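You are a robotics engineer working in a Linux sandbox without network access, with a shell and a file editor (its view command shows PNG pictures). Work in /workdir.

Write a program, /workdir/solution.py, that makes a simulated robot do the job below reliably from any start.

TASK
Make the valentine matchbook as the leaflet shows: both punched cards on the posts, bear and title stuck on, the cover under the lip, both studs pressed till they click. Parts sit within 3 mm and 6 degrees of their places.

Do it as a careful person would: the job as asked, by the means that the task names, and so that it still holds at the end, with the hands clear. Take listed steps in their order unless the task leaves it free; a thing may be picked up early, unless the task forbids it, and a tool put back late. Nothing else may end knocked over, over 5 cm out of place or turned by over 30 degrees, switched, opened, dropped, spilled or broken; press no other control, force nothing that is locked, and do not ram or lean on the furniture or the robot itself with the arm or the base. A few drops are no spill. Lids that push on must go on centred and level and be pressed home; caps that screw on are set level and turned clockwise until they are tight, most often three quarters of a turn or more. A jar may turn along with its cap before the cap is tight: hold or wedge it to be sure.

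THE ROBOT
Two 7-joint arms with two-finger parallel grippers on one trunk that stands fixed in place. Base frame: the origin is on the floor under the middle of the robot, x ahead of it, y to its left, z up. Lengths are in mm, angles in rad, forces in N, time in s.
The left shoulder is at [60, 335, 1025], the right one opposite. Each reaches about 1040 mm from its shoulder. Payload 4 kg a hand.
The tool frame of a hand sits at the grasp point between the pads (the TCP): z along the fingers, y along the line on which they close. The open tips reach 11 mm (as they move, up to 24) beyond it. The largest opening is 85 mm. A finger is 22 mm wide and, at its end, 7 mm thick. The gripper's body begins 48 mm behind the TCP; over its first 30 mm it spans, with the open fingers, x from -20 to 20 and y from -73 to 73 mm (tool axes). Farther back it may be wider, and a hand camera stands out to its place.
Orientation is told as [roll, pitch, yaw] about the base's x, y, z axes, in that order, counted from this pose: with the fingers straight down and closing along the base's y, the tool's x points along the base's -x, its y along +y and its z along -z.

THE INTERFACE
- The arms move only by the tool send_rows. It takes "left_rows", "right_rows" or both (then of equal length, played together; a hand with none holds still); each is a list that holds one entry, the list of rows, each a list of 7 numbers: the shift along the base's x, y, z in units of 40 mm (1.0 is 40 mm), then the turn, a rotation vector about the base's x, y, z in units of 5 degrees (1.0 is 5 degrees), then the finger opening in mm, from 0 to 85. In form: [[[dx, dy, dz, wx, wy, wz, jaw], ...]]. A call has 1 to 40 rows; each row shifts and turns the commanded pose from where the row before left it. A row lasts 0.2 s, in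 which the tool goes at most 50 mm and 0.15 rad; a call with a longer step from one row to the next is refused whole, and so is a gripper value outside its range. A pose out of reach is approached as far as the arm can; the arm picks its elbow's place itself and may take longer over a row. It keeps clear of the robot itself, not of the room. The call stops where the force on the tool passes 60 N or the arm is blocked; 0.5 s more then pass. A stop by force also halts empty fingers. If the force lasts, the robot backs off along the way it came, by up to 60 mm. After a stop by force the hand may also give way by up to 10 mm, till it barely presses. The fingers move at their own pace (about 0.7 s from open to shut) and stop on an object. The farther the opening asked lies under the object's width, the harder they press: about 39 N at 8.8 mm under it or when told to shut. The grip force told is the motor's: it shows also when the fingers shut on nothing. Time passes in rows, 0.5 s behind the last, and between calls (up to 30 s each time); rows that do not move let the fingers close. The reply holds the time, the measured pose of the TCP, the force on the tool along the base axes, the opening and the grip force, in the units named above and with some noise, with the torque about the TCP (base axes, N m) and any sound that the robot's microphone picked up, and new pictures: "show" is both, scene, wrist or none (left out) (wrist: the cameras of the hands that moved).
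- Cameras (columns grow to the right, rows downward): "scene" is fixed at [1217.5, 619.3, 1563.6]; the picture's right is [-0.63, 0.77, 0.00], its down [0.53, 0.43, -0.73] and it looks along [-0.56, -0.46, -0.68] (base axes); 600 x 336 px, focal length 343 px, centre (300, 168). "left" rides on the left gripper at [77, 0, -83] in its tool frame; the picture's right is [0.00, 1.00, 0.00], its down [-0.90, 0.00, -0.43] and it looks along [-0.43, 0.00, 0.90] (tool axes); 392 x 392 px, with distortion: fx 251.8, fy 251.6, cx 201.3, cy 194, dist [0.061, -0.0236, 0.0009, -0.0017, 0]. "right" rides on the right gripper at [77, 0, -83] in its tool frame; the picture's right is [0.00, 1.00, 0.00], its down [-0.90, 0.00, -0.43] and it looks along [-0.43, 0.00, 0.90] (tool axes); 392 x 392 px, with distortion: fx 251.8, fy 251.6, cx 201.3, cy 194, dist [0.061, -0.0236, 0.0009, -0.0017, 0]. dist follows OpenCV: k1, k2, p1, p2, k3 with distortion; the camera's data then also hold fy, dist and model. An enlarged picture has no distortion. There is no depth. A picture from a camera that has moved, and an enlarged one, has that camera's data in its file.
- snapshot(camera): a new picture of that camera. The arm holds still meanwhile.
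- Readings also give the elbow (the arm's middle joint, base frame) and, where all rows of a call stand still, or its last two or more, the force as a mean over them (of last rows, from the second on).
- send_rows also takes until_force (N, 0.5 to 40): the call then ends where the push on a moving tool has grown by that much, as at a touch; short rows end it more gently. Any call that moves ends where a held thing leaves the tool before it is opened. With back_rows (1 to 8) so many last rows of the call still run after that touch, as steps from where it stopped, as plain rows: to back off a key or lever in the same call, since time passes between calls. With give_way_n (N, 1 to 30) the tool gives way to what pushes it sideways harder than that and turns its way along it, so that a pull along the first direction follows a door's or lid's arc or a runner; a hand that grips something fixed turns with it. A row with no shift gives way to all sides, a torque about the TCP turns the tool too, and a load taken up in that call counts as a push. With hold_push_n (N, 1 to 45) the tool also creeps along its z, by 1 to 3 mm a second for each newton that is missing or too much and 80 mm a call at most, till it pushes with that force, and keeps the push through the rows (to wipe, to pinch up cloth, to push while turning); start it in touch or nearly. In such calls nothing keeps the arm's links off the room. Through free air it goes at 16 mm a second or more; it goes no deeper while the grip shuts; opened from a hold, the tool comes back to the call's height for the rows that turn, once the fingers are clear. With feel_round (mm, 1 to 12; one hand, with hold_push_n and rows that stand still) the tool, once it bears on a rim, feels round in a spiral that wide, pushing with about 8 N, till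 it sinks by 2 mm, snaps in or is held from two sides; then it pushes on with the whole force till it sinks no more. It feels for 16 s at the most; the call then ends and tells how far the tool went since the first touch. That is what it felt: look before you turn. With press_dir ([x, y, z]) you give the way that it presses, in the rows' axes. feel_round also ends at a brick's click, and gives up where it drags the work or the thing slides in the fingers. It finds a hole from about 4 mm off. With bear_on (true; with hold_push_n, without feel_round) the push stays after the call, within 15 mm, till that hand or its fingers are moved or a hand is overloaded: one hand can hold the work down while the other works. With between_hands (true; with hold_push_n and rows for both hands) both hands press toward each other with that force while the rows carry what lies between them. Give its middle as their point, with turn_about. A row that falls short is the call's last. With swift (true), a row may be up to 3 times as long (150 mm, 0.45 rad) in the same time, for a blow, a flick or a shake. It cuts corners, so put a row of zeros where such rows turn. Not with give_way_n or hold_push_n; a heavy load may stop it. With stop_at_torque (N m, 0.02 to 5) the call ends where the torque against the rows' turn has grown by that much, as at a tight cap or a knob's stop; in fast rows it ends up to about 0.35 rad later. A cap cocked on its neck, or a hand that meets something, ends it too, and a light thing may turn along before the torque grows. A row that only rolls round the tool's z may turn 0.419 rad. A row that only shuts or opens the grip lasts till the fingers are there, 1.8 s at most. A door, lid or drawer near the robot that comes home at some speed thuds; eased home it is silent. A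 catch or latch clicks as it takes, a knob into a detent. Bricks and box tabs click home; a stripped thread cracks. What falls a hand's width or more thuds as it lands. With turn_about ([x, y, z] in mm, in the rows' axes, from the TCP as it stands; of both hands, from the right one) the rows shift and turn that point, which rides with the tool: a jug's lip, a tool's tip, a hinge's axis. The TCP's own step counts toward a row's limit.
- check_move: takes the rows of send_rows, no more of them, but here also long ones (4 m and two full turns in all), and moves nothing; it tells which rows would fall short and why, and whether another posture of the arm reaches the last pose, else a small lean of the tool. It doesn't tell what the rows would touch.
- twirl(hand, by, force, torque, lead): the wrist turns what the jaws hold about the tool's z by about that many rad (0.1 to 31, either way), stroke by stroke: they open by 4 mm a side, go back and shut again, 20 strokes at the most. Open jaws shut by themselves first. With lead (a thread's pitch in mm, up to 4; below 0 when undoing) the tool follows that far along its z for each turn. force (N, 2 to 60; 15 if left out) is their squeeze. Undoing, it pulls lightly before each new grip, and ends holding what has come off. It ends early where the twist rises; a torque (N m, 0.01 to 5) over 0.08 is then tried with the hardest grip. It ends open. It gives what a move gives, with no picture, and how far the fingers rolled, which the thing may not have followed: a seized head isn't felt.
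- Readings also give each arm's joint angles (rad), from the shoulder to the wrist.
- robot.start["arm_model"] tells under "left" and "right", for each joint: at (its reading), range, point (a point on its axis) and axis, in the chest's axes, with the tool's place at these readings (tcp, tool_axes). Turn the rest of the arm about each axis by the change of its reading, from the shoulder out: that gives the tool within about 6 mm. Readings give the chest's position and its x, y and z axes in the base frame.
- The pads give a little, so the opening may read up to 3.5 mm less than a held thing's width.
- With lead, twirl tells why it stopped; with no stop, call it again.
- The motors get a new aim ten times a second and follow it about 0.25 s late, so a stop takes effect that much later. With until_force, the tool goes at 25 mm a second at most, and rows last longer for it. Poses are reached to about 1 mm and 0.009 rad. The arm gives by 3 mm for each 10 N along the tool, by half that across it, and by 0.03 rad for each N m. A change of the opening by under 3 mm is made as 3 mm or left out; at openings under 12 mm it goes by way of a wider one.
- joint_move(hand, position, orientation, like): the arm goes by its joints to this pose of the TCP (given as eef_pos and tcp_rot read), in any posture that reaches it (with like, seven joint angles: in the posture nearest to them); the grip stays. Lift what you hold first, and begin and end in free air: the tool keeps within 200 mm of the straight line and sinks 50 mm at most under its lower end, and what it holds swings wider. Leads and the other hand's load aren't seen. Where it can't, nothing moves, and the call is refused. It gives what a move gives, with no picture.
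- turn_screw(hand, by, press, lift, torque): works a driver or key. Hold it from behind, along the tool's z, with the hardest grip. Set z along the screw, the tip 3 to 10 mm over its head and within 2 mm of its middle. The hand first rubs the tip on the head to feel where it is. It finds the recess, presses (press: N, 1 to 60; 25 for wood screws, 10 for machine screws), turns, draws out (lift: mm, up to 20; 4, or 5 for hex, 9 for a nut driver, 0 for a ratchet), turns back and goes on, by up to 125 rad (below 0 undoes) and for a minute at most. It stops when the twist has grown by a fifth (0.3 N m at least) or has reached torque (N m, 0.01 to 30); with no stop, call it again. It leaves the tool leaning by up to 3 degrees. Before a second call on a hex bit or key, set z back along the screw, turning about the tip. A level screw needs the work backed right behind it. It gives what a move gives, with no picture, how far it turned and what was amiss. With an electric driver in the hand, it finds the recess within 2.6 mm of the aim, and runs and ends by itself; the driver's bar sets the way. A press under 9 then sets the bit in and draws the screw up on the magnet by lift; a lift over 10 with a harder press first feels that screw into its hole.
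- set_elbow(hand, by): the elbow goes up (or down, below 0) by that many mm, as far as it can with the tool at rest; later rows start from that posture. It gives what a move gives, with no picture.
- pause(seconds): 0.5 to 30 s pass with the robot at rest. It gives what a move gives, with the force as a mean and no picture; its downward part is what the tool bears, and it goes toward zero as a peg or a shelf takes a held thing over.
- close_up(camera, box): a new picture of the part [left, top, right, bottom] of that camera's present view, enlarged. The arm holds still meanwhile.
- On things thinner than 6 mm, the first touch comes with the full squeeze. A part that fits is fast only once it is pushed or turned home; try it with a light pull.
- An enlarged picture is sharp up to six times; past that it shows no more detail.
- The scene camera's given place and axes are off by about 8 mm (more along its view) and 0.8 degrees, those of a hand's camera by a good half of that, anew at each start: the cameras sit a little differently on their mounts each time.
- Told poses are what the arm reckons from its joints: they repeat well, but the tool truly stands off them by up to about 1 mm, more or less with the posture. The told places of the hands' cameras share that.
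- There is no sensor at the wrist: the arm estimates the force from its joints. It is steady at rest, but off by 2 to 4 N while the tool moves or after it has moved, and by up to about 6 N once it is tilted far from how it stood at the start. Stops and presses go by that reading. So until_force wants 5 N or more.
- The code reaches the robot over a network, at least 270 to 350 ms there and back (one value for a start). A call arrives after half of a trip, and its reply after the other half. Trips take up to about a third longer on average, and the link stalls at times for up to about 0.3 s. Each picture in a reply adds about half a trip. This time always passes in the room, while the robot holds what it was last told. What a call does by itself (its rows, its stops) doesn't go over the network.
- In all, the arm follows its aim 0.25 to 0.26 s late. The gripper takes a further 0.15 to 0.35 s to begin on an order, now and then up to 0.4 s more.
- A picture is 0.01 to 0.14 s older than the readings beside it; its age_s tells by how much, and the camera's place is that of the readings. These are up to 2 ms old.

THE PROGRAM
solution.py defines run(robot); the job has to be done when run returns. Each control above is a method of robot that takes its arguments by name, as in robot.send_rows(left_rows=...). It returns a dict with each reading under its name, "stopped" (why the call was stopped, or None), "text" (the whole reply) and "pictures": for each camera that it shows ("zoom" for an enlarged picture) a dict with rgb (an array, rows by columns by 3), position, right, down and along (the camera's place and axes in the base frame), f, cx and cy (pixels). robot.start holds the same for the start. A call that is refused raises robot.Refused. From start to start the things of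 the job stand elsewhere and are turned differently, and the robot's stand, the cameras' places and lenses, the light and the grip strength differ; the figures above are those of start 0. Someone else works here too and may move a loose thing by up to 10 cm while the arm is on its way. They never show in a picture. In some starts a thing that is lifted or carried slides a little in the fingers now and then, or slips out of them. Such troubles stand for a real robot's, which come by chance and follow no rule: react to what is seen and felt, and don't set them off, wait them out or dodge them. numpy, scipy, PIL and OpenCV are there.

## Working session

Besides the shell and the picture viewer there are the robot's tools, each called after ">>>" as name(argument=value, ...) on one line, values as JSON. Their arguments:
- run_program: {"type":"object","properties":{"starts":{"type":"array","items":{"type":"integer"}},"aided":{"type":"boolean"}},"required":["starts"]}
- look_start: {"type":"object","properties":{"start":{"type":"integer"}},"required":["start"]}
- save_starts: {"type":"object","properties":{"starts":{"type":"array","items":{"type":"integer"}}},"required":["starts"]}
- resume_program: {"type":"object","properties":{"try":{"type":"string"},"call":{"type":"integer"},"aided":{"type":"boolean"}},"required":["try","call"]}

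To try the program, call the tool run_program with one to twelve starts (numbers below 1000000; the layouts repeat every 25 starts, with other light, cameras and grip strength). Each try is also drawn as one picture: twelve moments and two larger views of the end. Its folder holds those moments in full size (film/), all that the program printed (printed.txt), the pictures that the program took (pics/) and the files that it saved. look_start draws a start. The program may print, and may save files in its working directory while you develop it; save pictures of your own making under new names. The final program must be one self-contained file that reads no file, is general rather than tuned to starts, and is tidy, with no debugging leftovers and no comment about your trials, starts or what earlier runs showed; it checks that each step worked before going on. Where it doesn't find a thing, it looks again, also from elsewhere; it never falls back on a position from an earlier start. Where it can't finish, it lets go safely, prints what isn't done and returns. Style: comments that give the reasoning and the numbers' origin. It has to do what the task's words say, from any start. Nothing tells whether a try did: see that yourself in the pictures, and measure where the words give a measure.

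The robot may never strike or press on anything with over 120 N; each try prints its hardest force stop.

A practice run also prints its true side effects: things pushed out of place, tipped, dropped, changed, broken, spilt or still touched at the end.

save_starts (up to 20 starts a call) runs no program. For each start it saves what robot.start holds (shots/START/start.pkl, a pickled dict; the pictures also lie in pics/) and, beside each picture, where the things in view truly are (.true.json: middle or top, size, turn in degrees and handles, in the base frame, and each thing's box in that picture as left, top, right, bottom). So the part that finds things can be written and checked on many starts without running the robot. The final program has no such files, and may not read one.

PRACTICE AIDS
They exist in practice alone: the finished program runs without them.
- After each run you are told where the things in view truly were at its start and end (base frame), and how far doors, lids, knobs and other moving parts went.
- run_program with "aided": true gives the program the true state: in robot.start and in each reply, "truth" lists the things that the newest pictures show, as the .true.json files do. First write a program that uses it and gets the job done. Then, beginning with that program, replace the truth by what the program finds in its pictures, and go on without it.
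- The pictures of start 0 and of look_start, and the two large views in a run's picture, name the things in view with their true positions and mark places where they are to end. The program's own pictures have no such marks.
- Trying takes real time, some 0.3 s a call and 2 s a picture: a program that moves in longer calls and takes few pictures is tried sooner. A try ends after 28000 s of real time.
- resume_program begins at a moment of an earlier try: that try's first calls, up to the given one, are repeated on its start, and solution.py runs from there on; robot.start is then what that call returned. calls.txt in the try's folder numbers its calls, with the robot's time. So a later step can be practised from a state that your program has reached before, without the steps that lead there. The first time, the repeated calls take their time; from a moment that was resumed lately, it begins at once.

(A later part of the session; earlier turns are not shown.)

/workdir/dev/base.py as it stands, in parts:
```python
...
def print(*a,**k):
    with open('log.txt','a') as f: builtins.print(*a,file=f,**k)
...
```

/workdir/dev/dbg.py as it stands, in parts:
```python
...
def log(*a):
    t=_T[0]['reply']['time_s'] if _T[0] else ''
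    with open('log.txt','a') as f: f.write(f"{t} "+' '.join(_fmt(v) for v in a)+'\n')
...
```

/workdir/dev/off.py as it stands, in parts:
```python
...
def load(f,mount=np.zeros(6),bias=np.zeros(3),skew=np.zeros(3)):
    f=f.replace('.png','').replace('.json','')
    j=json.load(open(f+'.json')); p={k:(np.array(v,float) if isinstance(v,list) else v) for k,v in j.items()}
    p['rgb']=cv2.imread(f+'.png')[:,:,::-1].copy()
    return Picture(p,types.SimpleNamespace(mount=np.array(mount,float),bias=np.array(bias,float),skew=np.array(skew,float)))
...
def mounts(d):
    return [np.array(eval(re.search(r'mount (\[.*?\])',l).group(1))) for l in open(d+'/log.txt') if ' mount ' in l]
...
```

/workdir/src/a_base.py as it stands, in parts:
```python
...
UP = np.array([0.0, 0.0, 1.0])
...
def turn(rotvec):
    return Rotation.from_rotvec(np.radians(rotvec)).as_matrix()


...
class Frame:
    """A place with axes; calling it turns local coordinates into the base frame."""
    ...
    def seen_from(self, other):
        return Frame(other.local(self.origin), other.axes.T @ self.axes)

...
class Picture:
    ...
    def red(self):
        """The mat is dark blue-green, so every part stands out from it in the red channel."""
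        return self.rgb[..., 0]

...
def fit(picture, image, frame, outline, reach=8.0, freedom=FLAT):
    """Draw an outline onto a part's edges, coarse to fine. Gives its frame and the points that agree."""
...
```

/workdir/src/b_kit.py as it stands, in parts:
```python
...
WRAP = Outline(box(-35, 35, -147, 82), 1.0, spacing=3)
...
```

>>> run_program(starts=[0,2,3,4,5,6,8,17], aided=true)

```text
start 0: the program ran to its end; ended at 238 s after 118 calls; force stops 0; side effects: none; picture: runs/038_start0/film.png
truly, at the start (base frame, mm): blue punched card middle [675.0, 155.0, 771.0], turned 178.0 degrees; pink punched card middle [675.0, -275.0, 771.0], turned -178.0 degrees; padded bear sticker middle [580.0, 139.0, 771.0], turned -180.0 degrees; padded title sticker middle [580.0, -295.0, 771.0], turned -180.0 degrees; red press stud middle [496.0, -331.0, 757.0], turned -90.0 degrees; red press stud middle [743.0, -141.0, 758.0], turned -2.0 degrees; matchbook wrap lip middle [640.0, 41.0, 768.0], turned to 0.0 degrees (shut 90.0, open 0.0); matchbook wrap front cover middle [640.0, -133.0, 768.0], turned to -0.0 degrees (shut 90.0, open 0.0); matchbook wrap foot fold middle [640.0, 26.0, 768.0], turned to 0.0 degrees (shut 90.0, open 0.0); matchbook wrap spine middle [640.0, -85.0, 768.0], turned to -0.0 degrees (shut 90.0, open 0.0); matchbook wrap middle [640.0, -30.0, 768.0], turned -180.0 degrees; grey project board middle [635.0, -60.0, 760.0], turned -90.0 degrees
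truly, at the end (base frame, mm): blue punched card middle [675.0, 155.0, 771.0], turned 178.0 degrees; pink punched card middle [675.0, -275.0, 771.0], turned -178.0 degrees; padded bear sticker middle [580.0, 139.0, 771.0], turned -180.0 degrees; padded title sticker middle [580.0, -295.0, 771.0], turned -180.0 degrees; red press stud middle [565.0, -235.0, 770.0], turned 74.0 degrees; matchbook leaflet middle [635.0, 478.0, 883.0], turned -95.0 degrees
truly, parts that move: matchbook wrap lip turns from 90 (shut) to 0 (open) degrees: 0 at the start, 0 to 0 on the way, 0 at the end; matchbook wrap front cover turns from 90 (shut) to 0 (open) degrees: -0 at the start, -0 to -0 on the way, -0 at the end; matchbook wrap foot fold turns from 90 (shut) to 0 (open) degrees: 0 at the start, 0 to 0.1 on the way, 0.1 at the end; matchbook wrap spine turns from 90 (shut) to 0 (open) degrees: -0 at the start, -0 to 0.2 on the way, 0.2 at the end
CRASH

start 2: the program ran to its end; ended at 240 s after 109 calls; force stops 0; side effects: none; picture: runs/038_start2/film.png
truly, at the start (base frame, mm): blue punched card middle [725.0, 155.0, 771.0], turned 178.0 degrees; pink punched card middle [725.0, -275.0, 771.0], turned -178.0 degrees; padded bear sticker middle [630.0, 138.0, 771.0], turned 180.0 degrees; padded title sticker middle [630.0, -295.0, 771.0], turned 180.0 degrees; red press stud middle [571.0, -313.0, 758.0], turned -37.0 degrees; red press stud middle [774.0, -146.0, 766.0], turned -28.0 degrees; matchbook wrap front cover middle [690.0, -133.0, 768.0], turned to -0.0 degrees (shut 90.0, open 0.0); matchbook wrap spine middle [690.0, -86.0, 768.0], turned to -0.0 degrees (shut 90.0, open 0.0); grey project board middle [685.0, -60.0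, 760.0], turned -90.0 degrees; matchbook wrap middle [690.0, -30.0, 768.0], turned 180.0 degrees; matchbook wrap foot fold middle [690.0, 26.0, 768.0], turned to 0.0 degrees (shut 90.0, open 0.0); matchbook wrap lip middle [690.0, 41.0, 768.0], turned to 0.0 degrees (shut 90.0, open 0.0)
truly, at the end (base frame, mm): blue punched card middle [726.0, 154.0, 771.0], turned 178.0 degrees; pink punched card middle [725.0, -275.0, 771.0], turned -178.0 degrees; padded bear sticker middle [630.0, 138.0, 771.0], turned 180.0 degrees; padded title sticker middle [630.0, -295.0, 771.0], turned 180.0 degrees; matchbook wrap lip middle [690.0, 41.0, 769.0], turned to 0.0 degrees (shut 90.0, open 0.0); matchbook wrap foot fold middle [690.0, 26.0, 769.0], turned to 0.1 degrees (shut 90.0, open 0.0); matchbook wrap middle [690.0, -30.0, 768.0], turned -180.0 degrees; grey project board middle [685.0, -60.0, 760.0], turned -90.0 degrees; matchbook wrap spine middle [690.0, -85.0, 769.0], turned to 0.2 degrees (shut 90.0, open 0.0); envelope cutout middle [963.0, 135.0, 757.0], turned -90.0 degrees; pink library card middle [885.0, 335.0, 750.0], turned -86.0 degrees; matchbook wrap front cover middle [690.0, -133.0, 769.0], turned to -0.0 degrees (shut 90.0, open 0.0); blank library card middle [1005.0, 165.0, 756.0], turned -72.0 degrees; small blue card middle [1010.0, 211.0, 755.0], turned -119.0 degrees; black jar lid middle [1013.0, 58.0, 769.0], turned -89.0 degrees; cow print matchbook middle [1057.0, 97.0, 760.0], turned -89.0 degrees
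truly, parts that move: matchbook wrap front cover turns from 90 (shut) to 0 (open) degrees: -0 at the start, -0 to -0 on the way, -0 at the end; matchbook wrap spine turns from 90 (shut) to 0 (open) degrees: -0 at the start, -0 to 0.2 on the way, 0.2 at the end; matchbook wrap foot fold turns from 90 (shut) to 0 (open) degrees: 0 at the start, 0 to 0.1 on the way, 0.1 at the end; matchbook wrap lip turns from 90 (shut) to 0 (open) degrees: 0 at the start, 0 to 0 on the way, 0 at the end
CRASH

start 3: the program ran to its end; ended at 617 s after 327 calls; force stops 0; side effects: none; picture: runs/038_start3/film.png
truly, at the start (base frame, mm): blue punched card middle [725.0, 205.0, 771.0], turned 178.0 degrees; pink punched card middle [725.0, -225.0, 771.0], turned -178.0 degrees; padded bear sticker middle [630.0, 188.0, 771.0], turned 180.0 degrees; padded title sticker middle [630.0, -245.0, 771.0], turned 180.0 degrees; red press stud middle [618.0, 60.0, 766.0], turned -164.0 degrees; red press stud middle [748.0, -58.0, 766.0], turned 66.0 degrees; matchbook wrap front cover middle [690.0, -83.0, 768.0], turned to -0.0 degrees (shut 90.0, open 0.0); matchbook wrap spine middle [690.0, -36.0, 768.0], turned to -0.0 degrees (shut 90.0, open 0.0); grey project board middle [685.0, -10.0, 760.0], turned -90.0 degrees; matchbook wrap middle [690.0, 20.0, 768.0], turned 180.0 degrees; matchbook wrap foot fold middle [690.0, 76.0, 768.0], turned to 0.0 degrees (shut 90.0, open 0.0); matchbook wrap lip middle [690.0, 91.0, 768.0], turned to 0.0 degrees (shut 90.0, open 0.0); matchbook leaflet middle [710.0, 557.0, 883.0], turned -90.0 degrees; floral card scrap middle [886.0, -154.0, 756.0], turned -92.0 degrees
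truly, at the end (base frame, mm): padded title sticker middle [689.0, -10.0, 777.0], turned -179.0 degrees; red press stud middle [670.0, 67.0, 780.0], turned -165.0 degrees; red press stud middle [706.0, 67.0, 780.0], turned 67.0 degrees; matchbook leaflet middle [710.0, 557.0, 883.0], turned -90.0 degrees
truly, parts that move: matchbook wrap front cover turns from 90 (shut) to 0 (open) degrees: -0 at the start, -0 to 94.6 on the way, 86.8 at the end; matchbook wrap spine turns from 90 (shut) to 0 (open) degrees: -0 at the start, -1.1 to 118.9 on the way, 92.7 at the end; matchbook wrap foot fold turns from 90 (shut) to 0 (open) degrees: 0 at the start, 0 to 117.9 on the way, 101.4 at the end; matchbook wrap lip turns from 90 (shut) to 0 (open) degrees: 0 at the start, -6.3 to 89.7 on the way, 76.5 at the end

start 4: the program ran to its end; ended at 564 s after 297 calls; force stops 0; side effects: mb title is still touched; picture: runs/038_start4/film.png
truly, at the start (base frame, mm): blue punched card middle [725.0, 105.0, 771.0], turned 178.0 degrees; pink punched card middle [725.0, -325.0, 771.0], turned -178.0 degrees; padded bear sticker middle [630.0, 88.0, 771.0], turned 180.0 degrees; padded title sticker middle [630.0, -345.0, 771.0], turned 180.0 degrees; red press stud middle [773.0, -144.0, 766.0], turned 110.0 degrees; red press stud middle [587.0, -185.0, 766.0], turned -156.0 degrees; matchbook leaflet middle [682.0, 408.0, 883.0], turned -93.0 degrees; matchbook wrap lip middle [690.0, -9.0, 768.0], turned to 0.0 degrees (shut 90.0, open 0.0); matchbook wrap foot fold middle [690.0, -24.0, 768.0], turned to 0.0 degrees (shut 90.0, open 0.0); matchbook wrap middle [690.0, -80.0, 768.0], turned 180.0 degrees; grey project board middle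 [685.0, -110.0, 760.0], turned -90.0 degrees; matchbook wrap front cover middle [690.0, -183.0, 768.0], turned to -0.0 degrees (shut 90.0, open 0.0); matchbook wrap spine middle [690.0, -136.0, 768.0], turned to -0.0 degrees (shut 90.0, open 0.0)
truly, at the end (base frame, mm): blue punched card middle [685.0, -77.0, 770.0], turned 179.0 degrees; padded bear sticker middle [685.0, -86.0, 773.0], turned 179.0 degrees; padded title sticker middle [692.0, -115.0, 789.0], turned 179.0 degrees; red press stud middle [703.0, -36.0, 780.0], turned 114.0 degrees; red press stud middle [667.0, -35.0, 780.0], turned -154.0 degrees; matchbook wrap spine middle [684.0, -130.0, 772.0], turned to 87.5 degrees (shut 90.0, open 0.0); matchbook wrap front cover middle [685.0, -86.0, 776.0], turned to 92.0 degrees (shut 90.0, open 0.0); grey project board middle [686.0, -110.0, 760.0], turned -90.0 degrees; matchbook wrap lip middle [685.0, -39.0, 777.0], turned to 76.4 degrees (shut 90.0, open 0.0); matchbook wrap middle [685.0, -78.0, 768.0], turned 179.0 degrees; matchbook wrap foot fold middle [686.0, -27.0, 773.0], turned to 101.5 degrees (shut 90.0, open 0.0); floral card scrap middle [886.0, -254.0, 756.0], turned -92.0 degrees; decorated library card middle [968.0, -178.0, 765.0], turned -68.0 degrees; black craft mat middle [999.0, -151.0, 753.0], turned -90.0 degrees; scoring board middle [1020.0, -137.0, 762.0], turned -89.0 degrees; envelope cutout middle [963.0, 85.0, 757.0], turned -90.0 degrees
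truly, parts that move: matchbook wrap lip turns from 90 (shut) to 0 (open) degrees: 0 at the start, -2.5 to 87.4 on the way, 76.4 at the end; matchbook wrap foot fold turns from 90 (shut) to 0 (open) degrees: 0 at the start, -0.6 to 120 on the way, 101.5 at the end; matchbook wrap front cover turns from 90 (shut) to 0 (open) degrees: -0 at the start, -0 to 95.3 on the way, 92 at the end; matchbook wrap spine turns from 90 (shut) to 0 (open) degrees: -0 at the start, -2 to 117.9 on the way, 87.5 at the end
CRASH

start 5: the program ran to its end; ended at 346 s after 182 calls; force stops 0; side effects: mb card blue is still touched; picture: runs/038_start5/film.png
truly, at the start (base frame, mm): blue punched card middle [675.0, 105.0, 771.0], turned 178.0 degrees; pink punched card middle [675.0, -325.0, 771.0], turned -178.0 degrees; padded bear sticker middle [580.0, 88.0, 771.0], turned 180.0 degrees; padded title sticker middle [580.0, -345.0, 771.0], turned 180.0 degrees; red press stud middle [562.0, -80.0, 766.0], turned -27.0 degrees; red press stud middle [588.0, -216.0, 766.0], turned -161.0 degrees; matchbook leaflet middle [636.0, 398.0, 883.0], turned -97.0 degrees; matchbook wrap front cover middle [640.0, -183.0, 768.0], turned to -0.0 degrees (shut 90.0, open 0.0); matchbook wrap lip middle [640.0, -9.0, 768.0], turned to 0.0 degrees (shut 90.0, open 0.0); matchbook wrap spine middle [640.0, -136.0, 768.0], turned to -0.0 degrees (shut 90.0, open 0.0); matchbook wrap foot fold middle [640.0, -24.0, 768.0], turned to 0.0 degrees (shut 90.0, open 0.0); grey project board middle [635.0, -110.0, 760.0], turned -90.0 degrees; matchbook wrap middle [640.0, -80.0, 768.0], turned 180.0 degrees; pink library card middle [835.0, 285.0, 750.0], turned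 -86.0 degrees
truly, at the end (base frame, mm): blue punched card middle [639.0, -77.0, 788.0], turned 179.0 degrees; pink punched card middle [675.0, -325.0, 771.0], turned -178.0 degrees; padded bear sticker middle [580.0, 89.0, 771.0], turned 180.0 degrees; padded title sticker middle [580.0, -345.0, 771.0], turned 180.0 degrees; red press stud middle [565.0, -285.0, 770.0], turned -27.0 degrees; red press stud middle [565.0, -240.0, 770.0], turned -100.0 degrees; matchbook wrap middle [639.0, -73.0, 768.0], turned 179.0 degrees; matchbook wrap spine middle [639.0, -128.0, 768.0], turned to 0.1 degrees (shut 90.0, open 0.0); grey project board middle [635.0, -110.0, 760.0], turned -90.0 degrees; matchbook wrap foot fold middle [640.0, -17.0, 769.0], turned to 0.6 degrees (shut 90.0, open 0.0); matchbook wrap front cover middle [638.0, -176.0, 769.0], turned to -0.1 degrees (shut 90.0, open 0.0); matchbook wrap lip middle [640.0, -2.0, 769.0], turned to -0.0 degrees (shut 90.0, open 0.0); floral card scrap middle [836.0, -254.0, 756.0], turned -92.0 degrees; decorated library card middle [918.0, -178.0, 765.0], turned -68.0 degrees; black craft mat middle [949.0, -151.0, 753.0], turned -90.0 degrees; envelope cutout middle [913.0, 85.0, 757.0], turned -90.0 degrees
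truly, parts that move: matchbook wrap front cover turns from 90 (shut) to 0 (open) degrees: -0 at the start, -0.1 to -0 on the way, -0.1 at the end; matchbook wrap lip turns from 90 (shut) to 0 (open) degrees: 0 at the start, 0 to 0 on the way, -0 at the end; matchbook wrap spine turns from 90 (shut) to 0 (open) degrees: -0 at the start, -0 to 0.2 on the way, 0.1 at the end; matchbook wrap foot fold turns from 90 (shut) to 0 (open) degrees: 0 at the start, 0 to 0.6 on the way, 0.6 at the end
CRASH

start 6: the program ran to its end; ended at 667 s after 336 calls; force stops 0; side effects: none; picture: runs/038_start6/film.png
truly, at the start (base frame, mm): blue punched card middle [725.0, 155.0, 771.0], turned 178.0 degrees; pink punched card middle [725.0, -275.0, 771.0], turned -178.0 degrees; padded bear sticker middle [630.0, 139.0, 771.0], turned -180.0 degrees; padded title sticker middle [630.0, -295.0, 771.0], turned -180.0 degrees; red press stud middle [783.0, -214.0, 766.0], turned 63.0 degrees; matchbook leaflet middle [686.0, 461.0, 883.0], turned -83.0 degrees; matchbook wrap lip middle [690.0, 41.0, 768.0], turned to 0.0 degrees (shut 90.0, open 0.0); matchbook wrap foot fold middle [690.0, 26.0, 768.0], turned to 0.0 degrees (shut 90.0, open 0.0)
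truly, at the end (base frame, mm): padded title sticker middle [689.0, -66.0, 777.0], turned 180.0 degrees; red press stud middle [671.0, 13.0, 780.0], turned -17.0 degrees; red press stud middle [707.0, 12.0, 780.0], turned 79.0 degrees; matchbook leaflet middle [686.0, 461.0, 883.0], turned -83.0 degrees
truly, parts that move: matchbook wrap lip turns from 90 (shut) to 0 (open) degrees: 0 at the start, 0 to 95.7 on the way, 77 at the end; matchbook wrap foot fold turns from 90 (shut) to 0 (open) degrees: 0 at the start, 0 to 116.8 on the way, 101 at the end; matchbook wrap spine turns from 90 (shut) to 0 (open) degrees: -0 at the start, -1.8 to 118.6 on the way, 82.5 at the end; matchbook wrap front cover turns from 90 (shut) to 0 (open) degrees: -0 at the start, -0 to 99.5 on the way, 97 at the end

start 8: the program ran to its end; ended at 702 s after 355 calls; force stops 0; side effects: none; picture: runs/038_start8/film.png
truly, at the start (base frame, mm): blue punched card middle [675.0, 205.0, 771.0], turned 178.0 degrees; pink punched card middle [675.0, -225.0, 771.0], turned -178.0 degrees; padded bear sticker middle [580.0, 188.0, 771.0], turned 180.0 degrees; padded title sticker middle [580.0, -245.0, 771.0], turned 180.0 degrees; red press stud middle [750.0, 113.0, 758.0], turned -97.0 degrees; red press stud middle [727.0, -226.0, 766.0], turned -27.0 degrees; matchbook wrap front cover middle [640.0, -83.0, 768.0], turned to -0.0 degrees (shut 90.0, open 0.0); matchbook wrap spine middle [640.0, -36.0, 768.0], turned to -0.0 degrees (shut 90.0, open 0.0); matchbook leaflet middle [643.0, 542.0, 883.0], turned -87.0 degrees; matchbook wrap middle [640.0, 20.0, 768.0], turned 180.0 degrees; grey project board middle [635.0, -10.0, 760.0], turned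 -90.0 degrees; matchbook wrap lip middle [640.0, 91.0, 768.0], turned to 0.0 degrees (shut 90.0, open 0.0); matchbook wrap foot fold middle [640.0, 76.0, 768.0], turned to 0.0 degrees (shut 90.0, open 0.0)
truly, at the end (base frame, mm): padded title sticker middle [641.0, -12.0, 777.0], turned 179.0 degrees; red press stud middle [629.0, 65.0, 780.0], turned 44.0 degrees; red press stud middle [665.0, 64.0, 780.0], turned -27.0 degrees; matchbook leaflet middle [643.0, 542.0, 883.0], turned -87.0 degrees
truly, parts that move: matchbook wrap front cover turns from 90 (shut) to 0 (open) degrees: -0 at the start, -0 to 95.6 on the way, 91.1 at the end; matchbook wrap spine turns from 90 (shut) to 0 (open) degrees: -0 at the start, -1.6 to 118.5 on the way, 88.4 at the end; matchbook wrap lip turns from 90 (shut) to 0 (open) degrees: 0 at the start, 0 to 87.8 on the way, 76.7 at the end; matchbook wrap foot fold turns from 90 (shut) to 0 (open) degrees: 0 at the start, 0 to 107.8 on the way, 101.2 at the end

start 17: the program ran to its end; ended at 194 s after 93 calls; force stops 0; side effects: none; picture: runs/038_start17/film.png
truly, at the start (base frame, mm): blue punched card middle [675.0, 155.0, 771.0], turned 178.0 degrees; pink punched card middle [675.0, -275.0, 771.0], turned -178.0 degrees; padded bear sticker middle [580.0, 138.0, 771.0], turned 180.0 degrees; padded title sticker middle [580.0, -295.0, 771.0], turned 180.0 degrees; red press stud middle [521.0, -173.0, 758.0], turned -173.0 degrees; red press stud middle [585.0, -190.0, 765.0], turned 88.0 degrees; matchbook wrap front cover middle [640.0, -133.0, 768.0], turned to -0.0 degrees (shut 90.0, open 0.0); matchbook wrap spine middle [640.0, -86.0, 768.0], turned to -0.0 degrees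 (shut 90.0, open 0.0); grey project board middle [635.0, -60.0, 760.0], turned -90.0 degrees; matchbook wrap middle [640.0, -30.0, 768.0], turned 180.0 degrees; matchbook leaflet middle [610.0, 484.0, 883.0], turned -90.0 degrees; matchbook wrap foot fold middle [640.0, 26.0, 768.0], turned to 0.0 degrees (shut 90.0, open 0.0); matchbook wrap lip middle [640.0, 41.0, 768.0], turned to 0.0 degrees (shut 90.0, open 0.0); floral card scrap middle [836.0, -204.0, 756.0], turned -92.0 degrees
truly, at the end (base frame, mm): blue punched card middle [675.0, 155.0, 771.0], turned 178.0 degrees; pink punched card middle [675.0, -275.0, 771.0], turned -178.0 degrees; padded bear sticker middle [580.0, 138.0, 771.0], turned 180.0 degrees; padded title sticker middle [580.0, -295.0, 771.0], turned 180.0 degrees; red press stud middle [512.0, -91.0, 758.0], turned -170.0 degrees; red press stud middle [565.0, -236.0, 770.0], turned 45.0 degrees; matchbook leaflet middle [610.0, 484.0, 883.0], turned -90.0 degrees
truly, parts that move: matchbook wrap front cover turns from 90 (shut) to 0 (open) degrees: -0 at the start, -0 to -0 on the way, -0 at the end; matchbook wrap spine turns from 90 (shut) to 0 (open) degrees: -0 at the start, -0 to 0.2 on the way, 0.2 at the end; matchbook wrap foot fold turns from 90 (shut) to 0 (open) degrees: 0 at the start, 0 to 0.1 on the way, 0.1 at the end; matchbook wrap lip turns from 90 (shut) to 0 (open) degrees: 0 at the start, 0 to 0 on the way, 0 at the end
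CRASH
```

```bash
cd /workdir; for s in 0 2 17; do echo "== $s"; sed -n '/CHECKPOINT setup/,$p' runs/038_start$s/log.txt | grep -v -E 'rest |rated|NEAR' | cut -c1-200 | sed 's/CRASH.*| \(.*\)$/CRASH \1/'; tail -1 runs/038_start$s/log.txt | rev | cut -c1-300 | rev; done
```

```text
== 0
97.0 CHECKPOINT setup
103.3 strays [-141.15, -296.56, -5.0] [100.28, -111.11, -5.0]
114.7 stud [-140.46, -301.18, -12.0] [1.0, 0.01, 0.0] error 0.19 ground -20.11
114.7 plan right [0.0, -0.0, 0.45] [0.0, -0.0, -90.13] [-72.0, -70.0, -4.0]
119.6 see stud [-0.77, 0.33, -0.0] [-0.0, -0.0, 0.11] 0.27
126.8 stud gripped 13.50 [0.06, -0.12, 0.17]
149.5 stud [-72.2, -70.65, -4.0] [-0.01, -1.0, 0.0] error 0.28 ground -11.53
149.5 plan right [60.0, -0.68, -90.65] [-30.0, 0.07, -90.13] [-75.0, -160.0, 5.5]
153.8 see stud [-0.05, 0.76, -0.0] [0.0, -0.0, 1.26] 0.26
161.0 stud gripped 13.50 [-0.26, 0.19, 0.09]
169.7    TRUE red press stud:[565, -213, 780] y119.0 t1
169.7 holder <[-74.79, -161.6, -3.08] y0.17 t0.0> 1.00
180.1 in holder 2.80 [-4.8, 0.2, 9.8]
185.8    TRUE red press stud:[565, -190, 770] y118.0 t0
185.8 see stud [0.11, 1.84, -0.0] [0.0, 0.0, 0.0] 0.47
195.3 stud [103.46, -111.08, -8.0] [-0.0, 0.0, 1.0] error 0.25 ground -19.95
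195.3 plan right [9.24, -34.79, -165.13] [36.0, -0.08, -90.13] [-75.0, -205.0, 5.5]
200.8 see stud [0.17, 0.29, -0.0] [-0.0, 0.0, -0.0] 0.11
208.2 stud gripped 13.50 [0.48, 0.08, -0.22]
216.7 held stud [0.08, 0.18, -0.0] 0.56
216.7    TRUE red press stud:[564, -259, 780] y74.0 t0 | red press stud:[565, -190, 770] y118.0 t0
216.7 holder <[-74.56, -204.66, -3.04] y0.02 t0.0> 1.00
227.1 in holder 3.66 [0.0, -1.1, 7.2]
232.6    TRUE red press stud:[565, -190, 770] y118.0 t0 | red press stud:[565, -235, 770] y74.0 t0
232.6 see stud [0.47, -0.05, -0.0] [-0.0, -0.0, 0.0] 0.19
232.6    TRUE red press stud:[565, -190, 770] y118.0 t0 | red press stud:[565, -235, 770] y74.0 t0
232.6 CHECKPOINT parked
== 2
97.3 CHECKPOINT setup
103.7 strays [-119.34, -281.07, -5.0] [89.71, -115.09, -5.0]
114.7 stud [-119.04, -282.46, -8.0] [-0.0, 0.0, 1.0] error 0.27 ground -19.19
114.7 plan right [25.43, -25.48, -135.06] [36.0, -0.04, -90.06] [-75.0, -160.0, 5.5]
120.5 see stud [0.37, 0.11, -0.0] [0.0, -0.0, -0.0] 0.20
127.8 stud gripped 13.60 [0.32, -0.08, 0.39]
135.7 held stud [-0.47, 0.26, -0.0] 0.75
135.7    TRUE red press stud:[615, -215, 779] y8.0 t0
135.7 holder <[-75.11, -159.64, -3.32] y0.00 t0.0> 1.00
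148.6 in holder 3.95 [-2.9, -1.0, 7.4]
154.3    TRUE red press stud:[615, -190, 770] y8.0 t0
154.3 see stud [0.38, 0.54, -0.0] [0.0, 0.0, 0.0] 0.18
163.6 stud [84.1, -115.4, -0.0] [-0.0, -0.0, 1.0] error 0.22 ground -11.67
163.6 plan right [36.0, -0.04, -90.06] [36.0, -0.04, -90.06] [-75.0, -205.0, 5.5]
168.1 see stud [-0.07, 0.08, -0.0] [0.0, 0.0, -0.0] 0.13
175.8 stud gripped 13.60 [0.76, 0.02, -0.11]
183.3 held stud [-0.3, -0.12, -0.0] 0.69
183.3    TRUE red press stud:[615, -190, 770] y8.0 t0 | red press stud:[616, -260, 781] y-27.0 t2
183.3 holder <[-74.87, -204.54, -2.88] y0.11 t0.0> 1.00
195.9 in holder 6.00 [-0.7, -0.8, 4.9]
201.5    TRUE red press stud:[615, -190, 770] y8.0 t0 | red press stud:[615, -235, 770] y-26.0 t0
201.5 see stud [-0.31, -0.12, -0.0] [0.0, 0.0, -0.0] 0.19
201.5    TRUE red press stud:[615, -190, 770] y8.0 t0 | red press stud:[615, -235, 770] y-26.0 t0
201.5 CHECKPOINT parked
221.4 unwound right [-39.0, 20.0, -40.0, 77.0, 13.0, 88.0, 90.0] [166.1, -424.1, 1421.0]
230.2 locate blue card <[35.38, 184.83, 2.03] y-1.97 t0.0> 0.82 1.00
237.8 gripped left [0.0, -20.0, 0.0] 58.00 18.60 [0.26, -0.64, 0.06]
239.6    REPLY left stopped in row 5 (left hand): the held thing left the tool; the commanded pose is now the measured one q [6.0, 66.0, -19.0, 41.0, 8.0, 72.0, -104.0] tool [724.95, 132.88, 812.9]
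239.6 CRASH self.follow(Frame(self.aim.origin + by, self.aim
== 17
97.3 CHECKPOINT setup
103.5 strays [-119.38, -142.5, -5.0] [-51.26, -160.25, -5.0]
109.2 stand_up failed no stud is to be seen where one should be
116.4 stud [-52.8, -160.22, -4.0] [1.0, -0.02, 0.0] error 0.29 ground -11.32
116.4 plan right [0.0, -0.0, -0.91] [0.0, -0.0, -89.99] [-72.0, -70.0, -4.0]
121.4 see stud [0.16, -0.24, -0.0] [0.0, -0.0, -1.59] 0.31
128.9 stud gripped 13.10 [0.15, -0.31, -0.12]
151.8 stud [-71.84, -69.56, -4.0] [-0.02, -1.0, 0.0] error 0.32 ground -11.21
151.8 plan right [59.99, -0.95, -90.91] [-30.0, -0.01, -89.99] [-75.0, -205.0, 5.5]
156.2 see stud [-0.26, 0.45, -0.0] [0.0, 0.0, -0.97] 0.35
163.8 stud gripped 13.40 [-0.23, 0.15, 0.2]
172.3    TRUE red press stud:[512, -91, 758] y-170.0 t180 | red press stud:[565, -259, 780] y45.0 t1
172.3 holder <[-74.85, -205.54, -2.46] y0.13 t0.0> 0.96
183.0 in holder 3.56 [-2.9, 4.7, 3.0]
188.5    TRUE red press stud:[512, -91, 758] y-170.0 t180 | red press stud:[565, -236, 770] y45.0 t0
188.5 see stud [-0.18, 0.98, -0.0] [0.0, 0.0, 0.0] 0.63
188.5    TRUE red press stud:[512, -91, 758] y-170.0 t180 | red press stud:[565, -236, 770] y45.0 t0
188.5 CHECKPOINT parkedbash: rev: command not found
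bash: rev: command not found
bash: rev: command not found
bash: rev: command not found
bash: rev: command not found
bash: rev: command not found
```

```bash
cd /workdir && cat > dev/lg.sh <<'E'
#!/bin/bash
# lg.sh run start [from-checkpoint] [exclude-regex]
sed -n "/${3:-CHECKPOINT setup}/,\$p" /workdir/runs/$1_start$2/log.txt | grep -v -E "rest |rated|NEAR|unwound${4:+|$4}" | python3 -c "
import sys
for l in sys.stdin:
    l=l.rstrip()
    print(l[:12]+' CRASH '+l[-260:] if 'CRASH' in l else l[:190])"
E
chmod +x dev/lg.sh; for s in 0 17; do dev/lg.sh 038 $s 'CHECKPOINT parked'; done; echo; dev/lg.sh 038 5 'CHECKPOINT parked'; echo;  dev/lg.sh 038 4 'CHECKPOINT bear'
```

```text
232.6 CHECKPOINT parked
188.5 CHECKPOINT parked

204.1 CHECKPOINT parked
233.5 locate blue card <[34.91, 185.05, 1.6] y-1.84 t0.1> 0.83 1.00
241.3 gripped left [0.0, -20.0, 0.0] 58.00 18.10 [0.43, 0.04, -0.09]
246.0 card <[0.49, -0.31, 0.45] y0.01 t0.7> [0.13, -0.68, 0.01] 0.77
250.3 book <[-0.45, -0.01, -0.55] y0.18 t0.0> 61
250.3 card <[-0.15, 0.51, -0.04] y0.25 t0.2> [-0.0, 0.22, 0.25] 0.48
256.9 above [0.27, 43.16, 7.61]
258.9 card <[0.09, -0.04, 0.05] y-0.35 t5.5> [5.52, 0.11, -0.35] 0.62
258.9 holes [0.85, 43.01, 7.96]
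263.3 card <[0.05, -0.29, 1.4] y-0.44 t3.4> [3.43, 0.04, -0.44] 0.77
267.7 book <[-0.43, 0.05, -0.42] y-0.68 t0.0> 74
267.7 card <[-0.07, -0.0, 0.0] y0.05 t0.0> [0.01, -0.02, 0.05] 0.62
274.0 above [0.34, 42.68, 8.8]
276.1 card <[0.15, 0.16, 0.02] y-0.12 t3.5> [3.5, 0.16, -0.12] 0.70
276.1 holes [0.77, 42.65, 7.81]
280.7 card <[-0.04, -0.11, 0.79] y-0.07 t2.2> [2.22, 0.19, -0.07] 0.79
285.2 book <[-0.32, 0.14, -0.39] y-0.67 t0.0> 86
285.2 card <[0.49, 0.07, 0.04] y0.15 t0.1> [0.02, -0.12, 0.15] 0.69
291.6 above [-0.01, 43.59, 9.61]
293.6 card <[-0.19, 0.17, 0.11] y-0.16 t3.4> [3.41, 0.14, -0.16] 0.69
293.6 holes [-0.13, 43.43, 7.72]
298.1 card <[0.02, 0.23, -0.16] y-0.08 t0.7> [-0.64, -0.13, -0.08] 0.78
302.4 book <[-0.26, 0.18, -0.41] y-0.69 t0.0> 81
302.4 card <[-0.29, -0.1, -0.03] y0.02 t0.0> [0.01, -0.0, 0.02] 0.61
308.2 above [0.25, 42.79, 8.97]
310.2 card <[0.07, -0.06, 0.07] y-0.02 t3.8> [3.8, 0.05, -0.02] 0.71
310.2 holes [0.21, 43.31, 7.94]
314.6 card <[0.06, -0.18, -0.27] y-0.01 t0.4> [0.23, -0.3, -0.01] 0.79
318.8 book <[-0.48, 0.3, -0.46] y-0.60 t0.0> 81
318.8 card <[0.11, 0.12, -0.06] y0.10 t0.1> [-0.01, -0.12, 0.1] 0.66
324.9 above [0.25, 43.12, 8.47]
327.0 card <[-0.23, -0.04, 0.1] y-0.13 t3.9> [3.86, 0.23, -0.14] 0.66
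327.0 holes [0.54, 42.99, 7.56]
331.2 card <[-0.18, -0.2, 1.09] y-0.06 t2.5> [2.5, 0.17, -0.07] 0.80
335.4 book <[-0.17, 0.34, -0.3] y-0.62 t0.0> 106
335.4 card <[0.04, 0.57, 0.0] y-0.04 t0.0> [-0.03, 0.01, -0.04] 0.73
341.5 above [-0.09, 42.93, 8.7]
343.5 card <[0.09, -0.11, 0.14] y0.12 t3.3> [3.31, 0.1, 0.11] 0.70
343.5 holes [0.02, 42.58, 7.89]
346.0 CRASH  CRASH ot) | File "solution.py", line 1236, in job | j.thread_card(blue); checkpoint(j,'blue') | File "solution.py", line 725, in thread_card | raise Failure(f"the {part.name} does not go onto the posts") | <run_path>.Failure: the blue card does not go onto the posts

317.7 CHECKPOINT bear
334.8 book <[0.72, 0.99, -0.72] y-0.04 t0.0> 167
388.3 cover held [0.58, 4.78, 3.96] [-3.9, -3.9, 13.6]
388.3    HINGE cover down spine 87.2 cover 94.0 foot 0.7 lip -0.0 | [691.0, -78.0, 768.0] y180.0 t0
388.3 CHECKPOINT cover
392.2 book <[1.25, 1.55, -0.45] y-0.52 t0.0> 76
432.4 lip held [-21.31, 43.15, 6.24] [1.7, 0.0, 4.4]
432.4    HINGE lip down spine 88.4 cover 92.8 foot 95.2 lip 87.4 | [691.0, -78.0, 768.0] y180.0 t0
436.8 CHECKPOINT lip
440.8 see stud [0.66, -0.04, -0.0] [-0.0, -0.0, 0.0] 0.22
448.2 stud gripped 13.70 [0.35, 0.05, 1.12]
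455.9 held stud [0.15, -0.48, -0.0] 0.61
455.9    TRUE red press stud:[615, -239, 770] y-155.0 t0 | red press stud:[709, -60, 789] y113.0 t4
455.9 socket [17.5, 44.3, 6.6] 0.87
461.3 over socket [0.2, 0.25, 2.09]
468.6 entered [0.41, 0.75, -1.39] [-0.8, -2.7, 6.8]
475.9    REPLY right heard: snap q [19.0, 66.0, 26.0, 54.0, 115.0, -72.0, -71.0] tool [710.0, -39.9, 805.2]
475.9 pressed [1.09, 1.09, -3.05] [-0.9, -1.9, 14.5]
482.0    HINGE stud 1 spine 87.7 cover 92.7 foot 97.1 lip 85.3 | [690.0, -78.0, 768.0] y180.0 t0
488.2    HINGE left off spine 87.2 cover 92.3 foot 101.3 lip 76.4 | [690.0, -77.0, 768.0] y180.0 t0
488.2 CHECKPOINT stud1
491.3 see stud [0.52, 0.15, -0.0] [-0.0, -0.0, 0.0] 0.16
498.8 stud gripped 13.70 [-0.24, -0.11, -0.25]
506.1 held stud [0.32, -0.15, -0.0] 0.61
506.1    TRUE red press stud:[673, -60, 791] y-155.0 t0 | red press stud:[708, -35, 780] y114.0 t0
506.1 socket [-19.5, 44.5, 6.6] 0.82
511.3 over socket [-0.25, 0.49, 1.87]
518.7 entered [-0.15, -0.11, -2.85] [-1.5, -2.1, 6.6]
527.8    REPLY right heard: snap q [21.0, 61.0, 25.0, 67.0, 114.0, -67.0, -64.0] tool [672.6, -40.3, 803.9]
527.8 pressed [0.81, 0.49, -3.99] [-1.1, -2.0, 15.0]
533.7    HINGE stud 2 spine 87.5 cover 92.0 foot 101.3 lip 76.6 | [685.0, -78.0, 768.0] y179.0 t0
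533.7 CHECKPOINT stud2
544.7 locate title <[-59.68, -263.98, 3.19] y-0.03 t0.0> 0.95 1.00
552.3 gripped right [0.0, 0.0, 0.0] 56.00 18.70 [0.41, 0.08, -0.04]
562.9 book <[1.12, 2.93, 0.03] y-0.69 t0.0> 21
562.9 CRASH  CRASH m(arm.tool) | File "solution.py", line 759, in look | self.find_book(picture, book_outline, book_height) | File "solution.py", line 641, in find_book | raise Failure("the wrap is no longer where it was") | <run_path>.Failure: the wrap is no longer where it was
```

```bash
cd /workdir && sed -i 's/"rest |rated/"^[0-9.]+ rest |rated/' dev/lg.sh; for s in 0 17; do tail -2 runs/038_start$s/log.txt | cut -c1-700; done; for s in 3 6 8; do echo == $s; dev/lg.sh 038 $s 'CHECKPOINT parked' | grep -E 'above|holes|HINGE|socket|entered|TRUE.*title|TRUE bear|print'; done
```

```text
237.2 rest right [36.0, 41.0, 99.0, 80.0, 138.0, -104.0, -36.0]
193.7 rest right [36.0, 33.0, 86.0, 79.0, 147.0, -97.0, -45.0]
== 3
226.8 above [-0.42, 43.05, 8.86]
229.0 holes [0.37, 43.28, 4.96]
267.9 above [-0.15, 43.31, 8.51]
269.9 holes [-0.04, 43.15, 3.46]
294.6 print <[-0.5, 0.5, -0.0] y0.00 t0.0> 0.90
317.7    HINGE pinned spine 0.2 cover -0.0 foot 0.6 lip -0.0 | [690.0, 20.0, 768.0] y-180.0 t0
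321.4    HINGE pressed spine 0.2 cover -0.0 foot 0.6 lip -0.0 | [690.0, 20.0, 768.0] y-180.0 t0
327.6 print <[0.0, 0.0, 0.0] y-0.00 t0.0> 0.88
327.6    TRUE bear sticker:[690, 13, 773] y179.0 t0 | blue card:[690, 22, 770] y180.0 t0 | pink card:[690, 22, 771] y180.0 t0
395.5    HINGE cover down spine 89.5 cover 91.7 foot 0.6 lip -0.0 | [691.0, 21.0, 768.0] y180.0 t0
442.1    HINGE lip down spine 91.4 cover 89.8 foot 93.0 lip 89.7 | [691.0, 21.0, 768.0] y-180.0 t0
465.0 socket [19.5, 44.5, 6.6] 0.87
470.1 over socket [0.12, 0.38, 2.36]
477.4 entered [0.37, 0.28, -2.22] [-0.4, -2.0, 7.5]
492.5    HINGE stud 1 spine 90.7 cover 89.8 foot 94.6 lip 87.9 | [691.0, 23.0, 768.0] y179.0 t0
498.7    HINGE left off spine 90.1 cover 89.4 foot 99.6 lip 78.3 | [692.0, 23.0, 768.0] y179.0 t0
516.2 socket [-16.6, 45.0, 6.6] 0.81
521.2 over socket [-0.44, -0.09, 2.28]
532.0 entered [0.21, 0.47, -3.59] [0.9, -0.7, 9.9]
545.5    HINGE stud 2 spine 90.1 cover 89.4 foot 101.1 lip 76.8 | [688.0, 24.0, 768.0] y-179.0 t0
572.9 print <[-0.5, -0.0, 0.0] y0.00 t0.0> 0.89
592.6    HINGE pinned spine 90.2 cover 90.5 foot 101.4 lip 76.5 | [688.0, 24.0, 768.0] y-179.0 t0
597.9    HINGE pressed spine 90.1 cover 90.8 foot 101.4 lip 76.5 | [689.0, 24.0, 768.0] y-179.0 t0
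604.0 print <[0.0, -0.5, 0.0] y-0.00 t0.0> 0.92
604.0    TRUE red press stud:[670, 67, 780] y-165.0 t0 | red press stud:[706, 67, 780] y67.0 t0 | title sticker:[689, -10, 777] y-179.0 t0
604.0    HINGE title spine 92.7 cover 86.8 foot 101.4 lip 76.5 | [689.0, 24.0, 768.0] y-179.0 t0
615.2    HINGE end spine None cover None foot None lip None | None yNone tNone
== 6
241.4 above [0.58, 43.32, 8.18]
243.4 holes [0.71, 43.37, 7.24]
258.4 above [0.05, 42.8, 9.01]
260.5 holes [0.24, 42.94, 4.51]
301.3 above [-0.17, 43.07, 8.02]
303.4 holes [-0.05, 43.39, 4.25]
330.0 print <[-0.5, 0.01, -0.0] y-0.75 t0.0> 0.91
354.1    HINGE pinned spine 0.1 cover -0.0 foot 0.1 lip -0.0 | [690.0, -31.0, 768.0] y180.0 t0
359.7    HINGE pressed spine 0.1 cover -0.0 foot 0.1 lip -0.0 | [690.0, -31.0, 768.0] y180.0 t0
366.6 print <[0.51, -0.99, 0.0] y0.75 t0.0> 0.88
366.6    TRUE bear sticker:[691, -39, 773] y-180.0 t0 | blue card:[690, -29, 770] y180.0 t0 | pink card:[691, -29, 771] y-180.0 t0
435.7    HINGE cover down spine 86.8 cover 94.4 foot 0.2 lip -0.0 | [690.0, -31.0, 768.0] y180.0 t0
483.1    HINGE lip down spine 86.9 cover 94.3 foot 90.1 lip 95.5 | [690.0, -31.0, 768.0] y180.0 t0
507.1 socket [19.1, 43.7, 6.6] 0.89
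512.6 over socket [0.44, 0.23, 2.81]
522.2 entered [1.03, 0.53, -2.37] [-2.8, 1.2, 6.1]
536.2    HINGE stud 1 spine 86.0 cover 94.9 foot 91.1 lip 93.5 | [690.0, -30.0, 768.0] y179.0 t0
543.4    HINGE left off spine 85.8 cover 93.7 foot 94.3 lip 84.1 | [691.0, -29.0, 768.0] y179.0 t0
562.2 socket [-17.3, 45.0, 6.6] 0.85
567.9 over socket [-0.19, -0.33, 2.46]
577.4 entered [0.3, -0.85, -2.48] [-1.3, 2.2, 7.2]
589.6    HINGE stud 2 spine 86.1 cover 93.4 foot 100.7 lip 77.3 | [688.0, -30.0, 768.0] y180.0 t0
618.8 print <[0.5, -0.0, -0.0] y0.00 t0.0> 0.91
639.5    HINGE pinned spine 85.6 cover 95.1 foot 101.0 lip 77.0 | [688.0, -31.0, 768.0] y179.0 t0
646.9    HINGE pressed spine 81.3 cover 99.5 foot 101.0 lip 77.0 | [689.0, -31.0, 768.0] y180.0 t0
653.6 print <[0.0, 0.0, 0.0] y0.00 t0.0> 0.87
653.6    TRUE red press stud:[671, 13, 780] y-17.0 t0 | red press stud:[707, 12, 780] y79.0 t0 | title sticker:[689, -66, 777] y180.0 t1
653.6    HINGE title spine 82.5 cover 97.0 foot 101.0 lip 77.0 | [689.0, -31.0, 768.0] y180.0 t0
665.2    HINGE end spine None cover None foot None lip None | None yNone tNone
== 8
315.3 above [0.35, 42.66, 8.41]
317.4 holes [0.73, 42.72, 4.52]
357.0 above [0.54, 42.48, 7.86]
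359.0 holes [0.65, 43.11, 4.51]
384.4 print <[0.0, 0.0, 0.0] y0.00 t0.0> 0.90
407.7    HINGE pinned spine 0.1 cover -0.0 foot 0.1 lip -0.0 | [641.0, 19.0, 768.0] y180.0 t0
411.4    HINGE pressed spine 0.1 cover -0.0 foot 0.1 lip -0.0 | [641.0, 19.0, 768.0] y180.0 t0
417.8 print <[0.0, 0.0, 0.0] y-0.00 t0.0> 0.91
417.8    TRUE bear sticker:[641, 12, 773] y179.0 t0 | blue card:[641, 21, 770] y180.0 t0 | pink card:[641, 21, 771] y179.0 t0
484.6    HINGE cover down spine 87.8 cover 93.4 foot 0.3 lip -0.0 | [641.0, 20.0, 768.0] y-180.0 t0
530.5    HINGE lip down spine 88.7 cover 92.4 foot 94.9 lip 87.8 | [642.0, 21.0, 768.0] y180.0 t0
553.5 socket [20.8, 41.4, 6.6] 0.87
558.8 over socket [0.27, -0.25, 2.49]
566.1 entered [0.66, -0.45, -2.42] [-0.9, 0.3, 5.9]
581.3    HINGE stud 1 spine 88.7 cover 91.7 foot 96.0 lip 86.5 | [643.0, 20.0, 768.0] y179.0 t0
588.2    HINGE left off spine 88.1 cover 91.4 foot 100.9 lip 76.8 | [643.0, 20.0, 768.0] y179.0 t0
606.0 socket [-15.4, 41.6, 6.6] 0.81
611.2 over socket [0.41, 0.34, 2.42]
618.5 entered [0.97, 0.8, -2.27] [0.1, -1.2, 5.6]
631.9    HINGE stud 2 spine 88.2 cover 91.3 foot 100.8 lip 77.1 | [645.0, 22.0, 768.0] y178.0 t0
660.0 print <[-0.5, 0.5, -0.0] y-0.00 t0.0> 0.87
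678.9    HINGE pinned spine 88.3 cover 92.3 foot 101.2 lip 76.7 | [646.0, 21.0, 768.0] y178.0 t0
682.6    HINGE pressed spine 88.2 cover 92.6 foot 101.2 lip 76.7 | [646.0, 21.0, 768.0] y179.0 t0
688.8 print <[-4.01, 0.45, 0.0] y0.75 t0.0> 0.93
688.8    TRUE red press stud:[629, 65, 780] y44.0 t0 | red press stud:[665, 64, 780] y-27.0 t0 | title sticker:[641, -12, 777] y179.0 t0
688.8    HINGE title spine 88.4 cover 91.1 foot 101.2 lip 76.7 | [646.0, 22.0, 768.0] y179.0 t0
699.9    HINGE end spine None cover None foot None lip None | None yNone tNone
```

```bash
cd /workdir && sed -n '1,/CHECKPOINT parked/p' runs/038_start5/log.txt | grep -E 'felt|mount|stud \[|plan|holder|bias' | cut -c1-170; cat dev/mont.py; ls runs/038_start5/pics/*.true.json 2>/dev/null | head -3; ls runs/038_start5/pics | grep png | tr '\n' ' '
```

```text
34.5 mount [-3.48, 0.37, 6.99, 0.24, -0.1, -0.19] <[640.57, -80.73, 769.23] y-0.18 t0.0> rms 0.12
48.7 felt <[640.57, -80.73, 769.23] y-0.18 t0.0> 768.44 [-1.1, 0.6, 6.7]
50.1 mount [-3.5, 0.2, 7.74, 0.26, -0.1, -0.2] <[640.64, -80.65, 768.45] y-0.18 t0.0> rms 0.12
77.2 mount [0.34, 2.64, -3.78, -0.25, -0.13, 0.03] <[639.18, -80.59, 768.92] y-0.02 t0.0> rms 0.13
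90.9 felt <[639.18, -80.59, 768.92] y-0.02 t0.0> 768.82 [0.5, 1.5, 6.9]
92.5 mount [0.35, 2.61, -3.68, -0.25, -0.13, 0.03] <[639.2, -80.59, 768.82] y-0.02 t0.0> rms 0.13
98.7 bias [1.44, -0.06, -0.38] [0.76, 0.99, 0.42] [-0.43, -1.39, -0.52]
115.7 stud [-77.93, 0.2, -0.0] [-0.0, -0.0, 1.0] error 0.25 ground -11.30
115.7 plan right [36.0, -0.11, -90.18] [36.0, -0.11, -90.18] [-75.0, -205.0, 5.5]
120.1 see stud [-0.29, 0.38, -0.0] [-0.0, -0.0, 0.0] 0.19
135.2 held stud [0.06, 0.09, -0.0] 0.64
135.2 holder <[-74.95, -204.34, -3.62] y0.14 t0.0> 1.00
148.2 in holder 4.07 [-1.1, 0.6, 6.2]
154.0 see stud [0.45, 0.24, -0.0] [-0.0, -0.0, 0.0] 0.19
164.0 stud [-51.71, -135.68, -0.0] [-0.0, 0.0, 1.0] error 0.30 ground -10.97
164.0 plan right [17.9, -31.23, -150.18] [36.0, -0.11, -90.18] [-75.0, -160.0, 5.5]
169.5 see stud [0.17, -0.02, -0.0] [-0.0, 0.0, 0.0] 0.16
185.5 held stud [-0.27, -0.04, -0.0] 0.75
185.5 holder <[-74.81, -159.43, -3.58] y0.06 t0.0> 1.00
198.4 in holder 4.99 [-5.9, -0.2, 6.7]
204.1 see stud [0.08, 0.18, -0.0] [-0.0, -0.0, 0.0] 0.19
import sys
from PIL import Image, ImageDraw
out=sys.argv[1]; cols=int(sys.argv[2]); sc=float(sys.argv[3]); fs=sys.argv[4:]
ims=[Image.open(f).convert('RGB') for f in fs]
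w=int(max(i.width for i in ims)*sc); h=int(max(i.height for i in ims)*sc)
rows=(len(ims)+cols-1)//cols
M=Image.new('RGB',(w*cols,h*rows))
for k,(i,f) in enumerate(zip(ims,fs)):
    i=i.resize((int(i.width*sc),int(i.height*sc)),Image.LANCZOS)
    ImageDraw.Draw(i).text((3,3),f.split('/')[-1],fill=(255,255,0))
    M.paste(i,((k%cols)*w,(k//cols)*h))
M.save(out)
000_left.png 000_right.png 000_scene.png 008_right.png 011_zoom.png 014_zoom.png 016_zoom.png 019_zoom.png 034_zoom.png 037_zoom.png 039_zoom.png 042_zoom.png 055_right.png 058_right.png 060_zoom.png 063_zoom.png 066_zoom.png 077_zoom.png 078_right.png 091_right.png 092_zoom.png 094_zoom.png 097_zoom.png 099_zoom.png 110_zoom.png 111_right.png 124_right.png 125_zoom.png 126_right.png 132_zoom.png 140_zoom.png 144_zoom.png 150_zoom.png 154_zoom.png 157_zoom.png 163_zoom.png 167_zoom.png 170_zoom.png 177_zoom.png 180_zoom.png 183_zoom.png 190_zoom.png 193_zoom.png 196_zoom.png 203_zoom.png 206_zoom.png 209_zoom.png 215_zoom.png 
```

```bash
cd /workdir && p=runs/038_start5/pics; python3 dev/mont.py /tmp/a.png 4 1.0 $p/055_right.png $p/058_right.png $p/060_zoom.png $p/132_zoom.png $p/140_zoom.png $p/144_zoom.png $p/150_zoom.png $p/157_zoom.png; cat > /tmp/t.py <<'E'
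exec(open('dev/off.py').read())
d='runs/038_start5'; m=mounts(d)
board=Frame((640.64,-80.65,768.45),turn(-0.18*UP))
for f in('055_right','058_right'):
    p=load(f'{d}/pics/{f}',m[1],skew=(-0.43,-1.39,-.52)); fr,ag=fit(p,p.red(),board,WRAP,10); log(f,fr.seen_from(board),ag.mean())
E
python3 /tmp/t.py
```

```text
055_right <[-0.02, 0.07, 0.0] y0.10 t0.0> 0.78
058_right <[-0.22, 0.88, 0.0] y0.02 t0.0> 0.95
```

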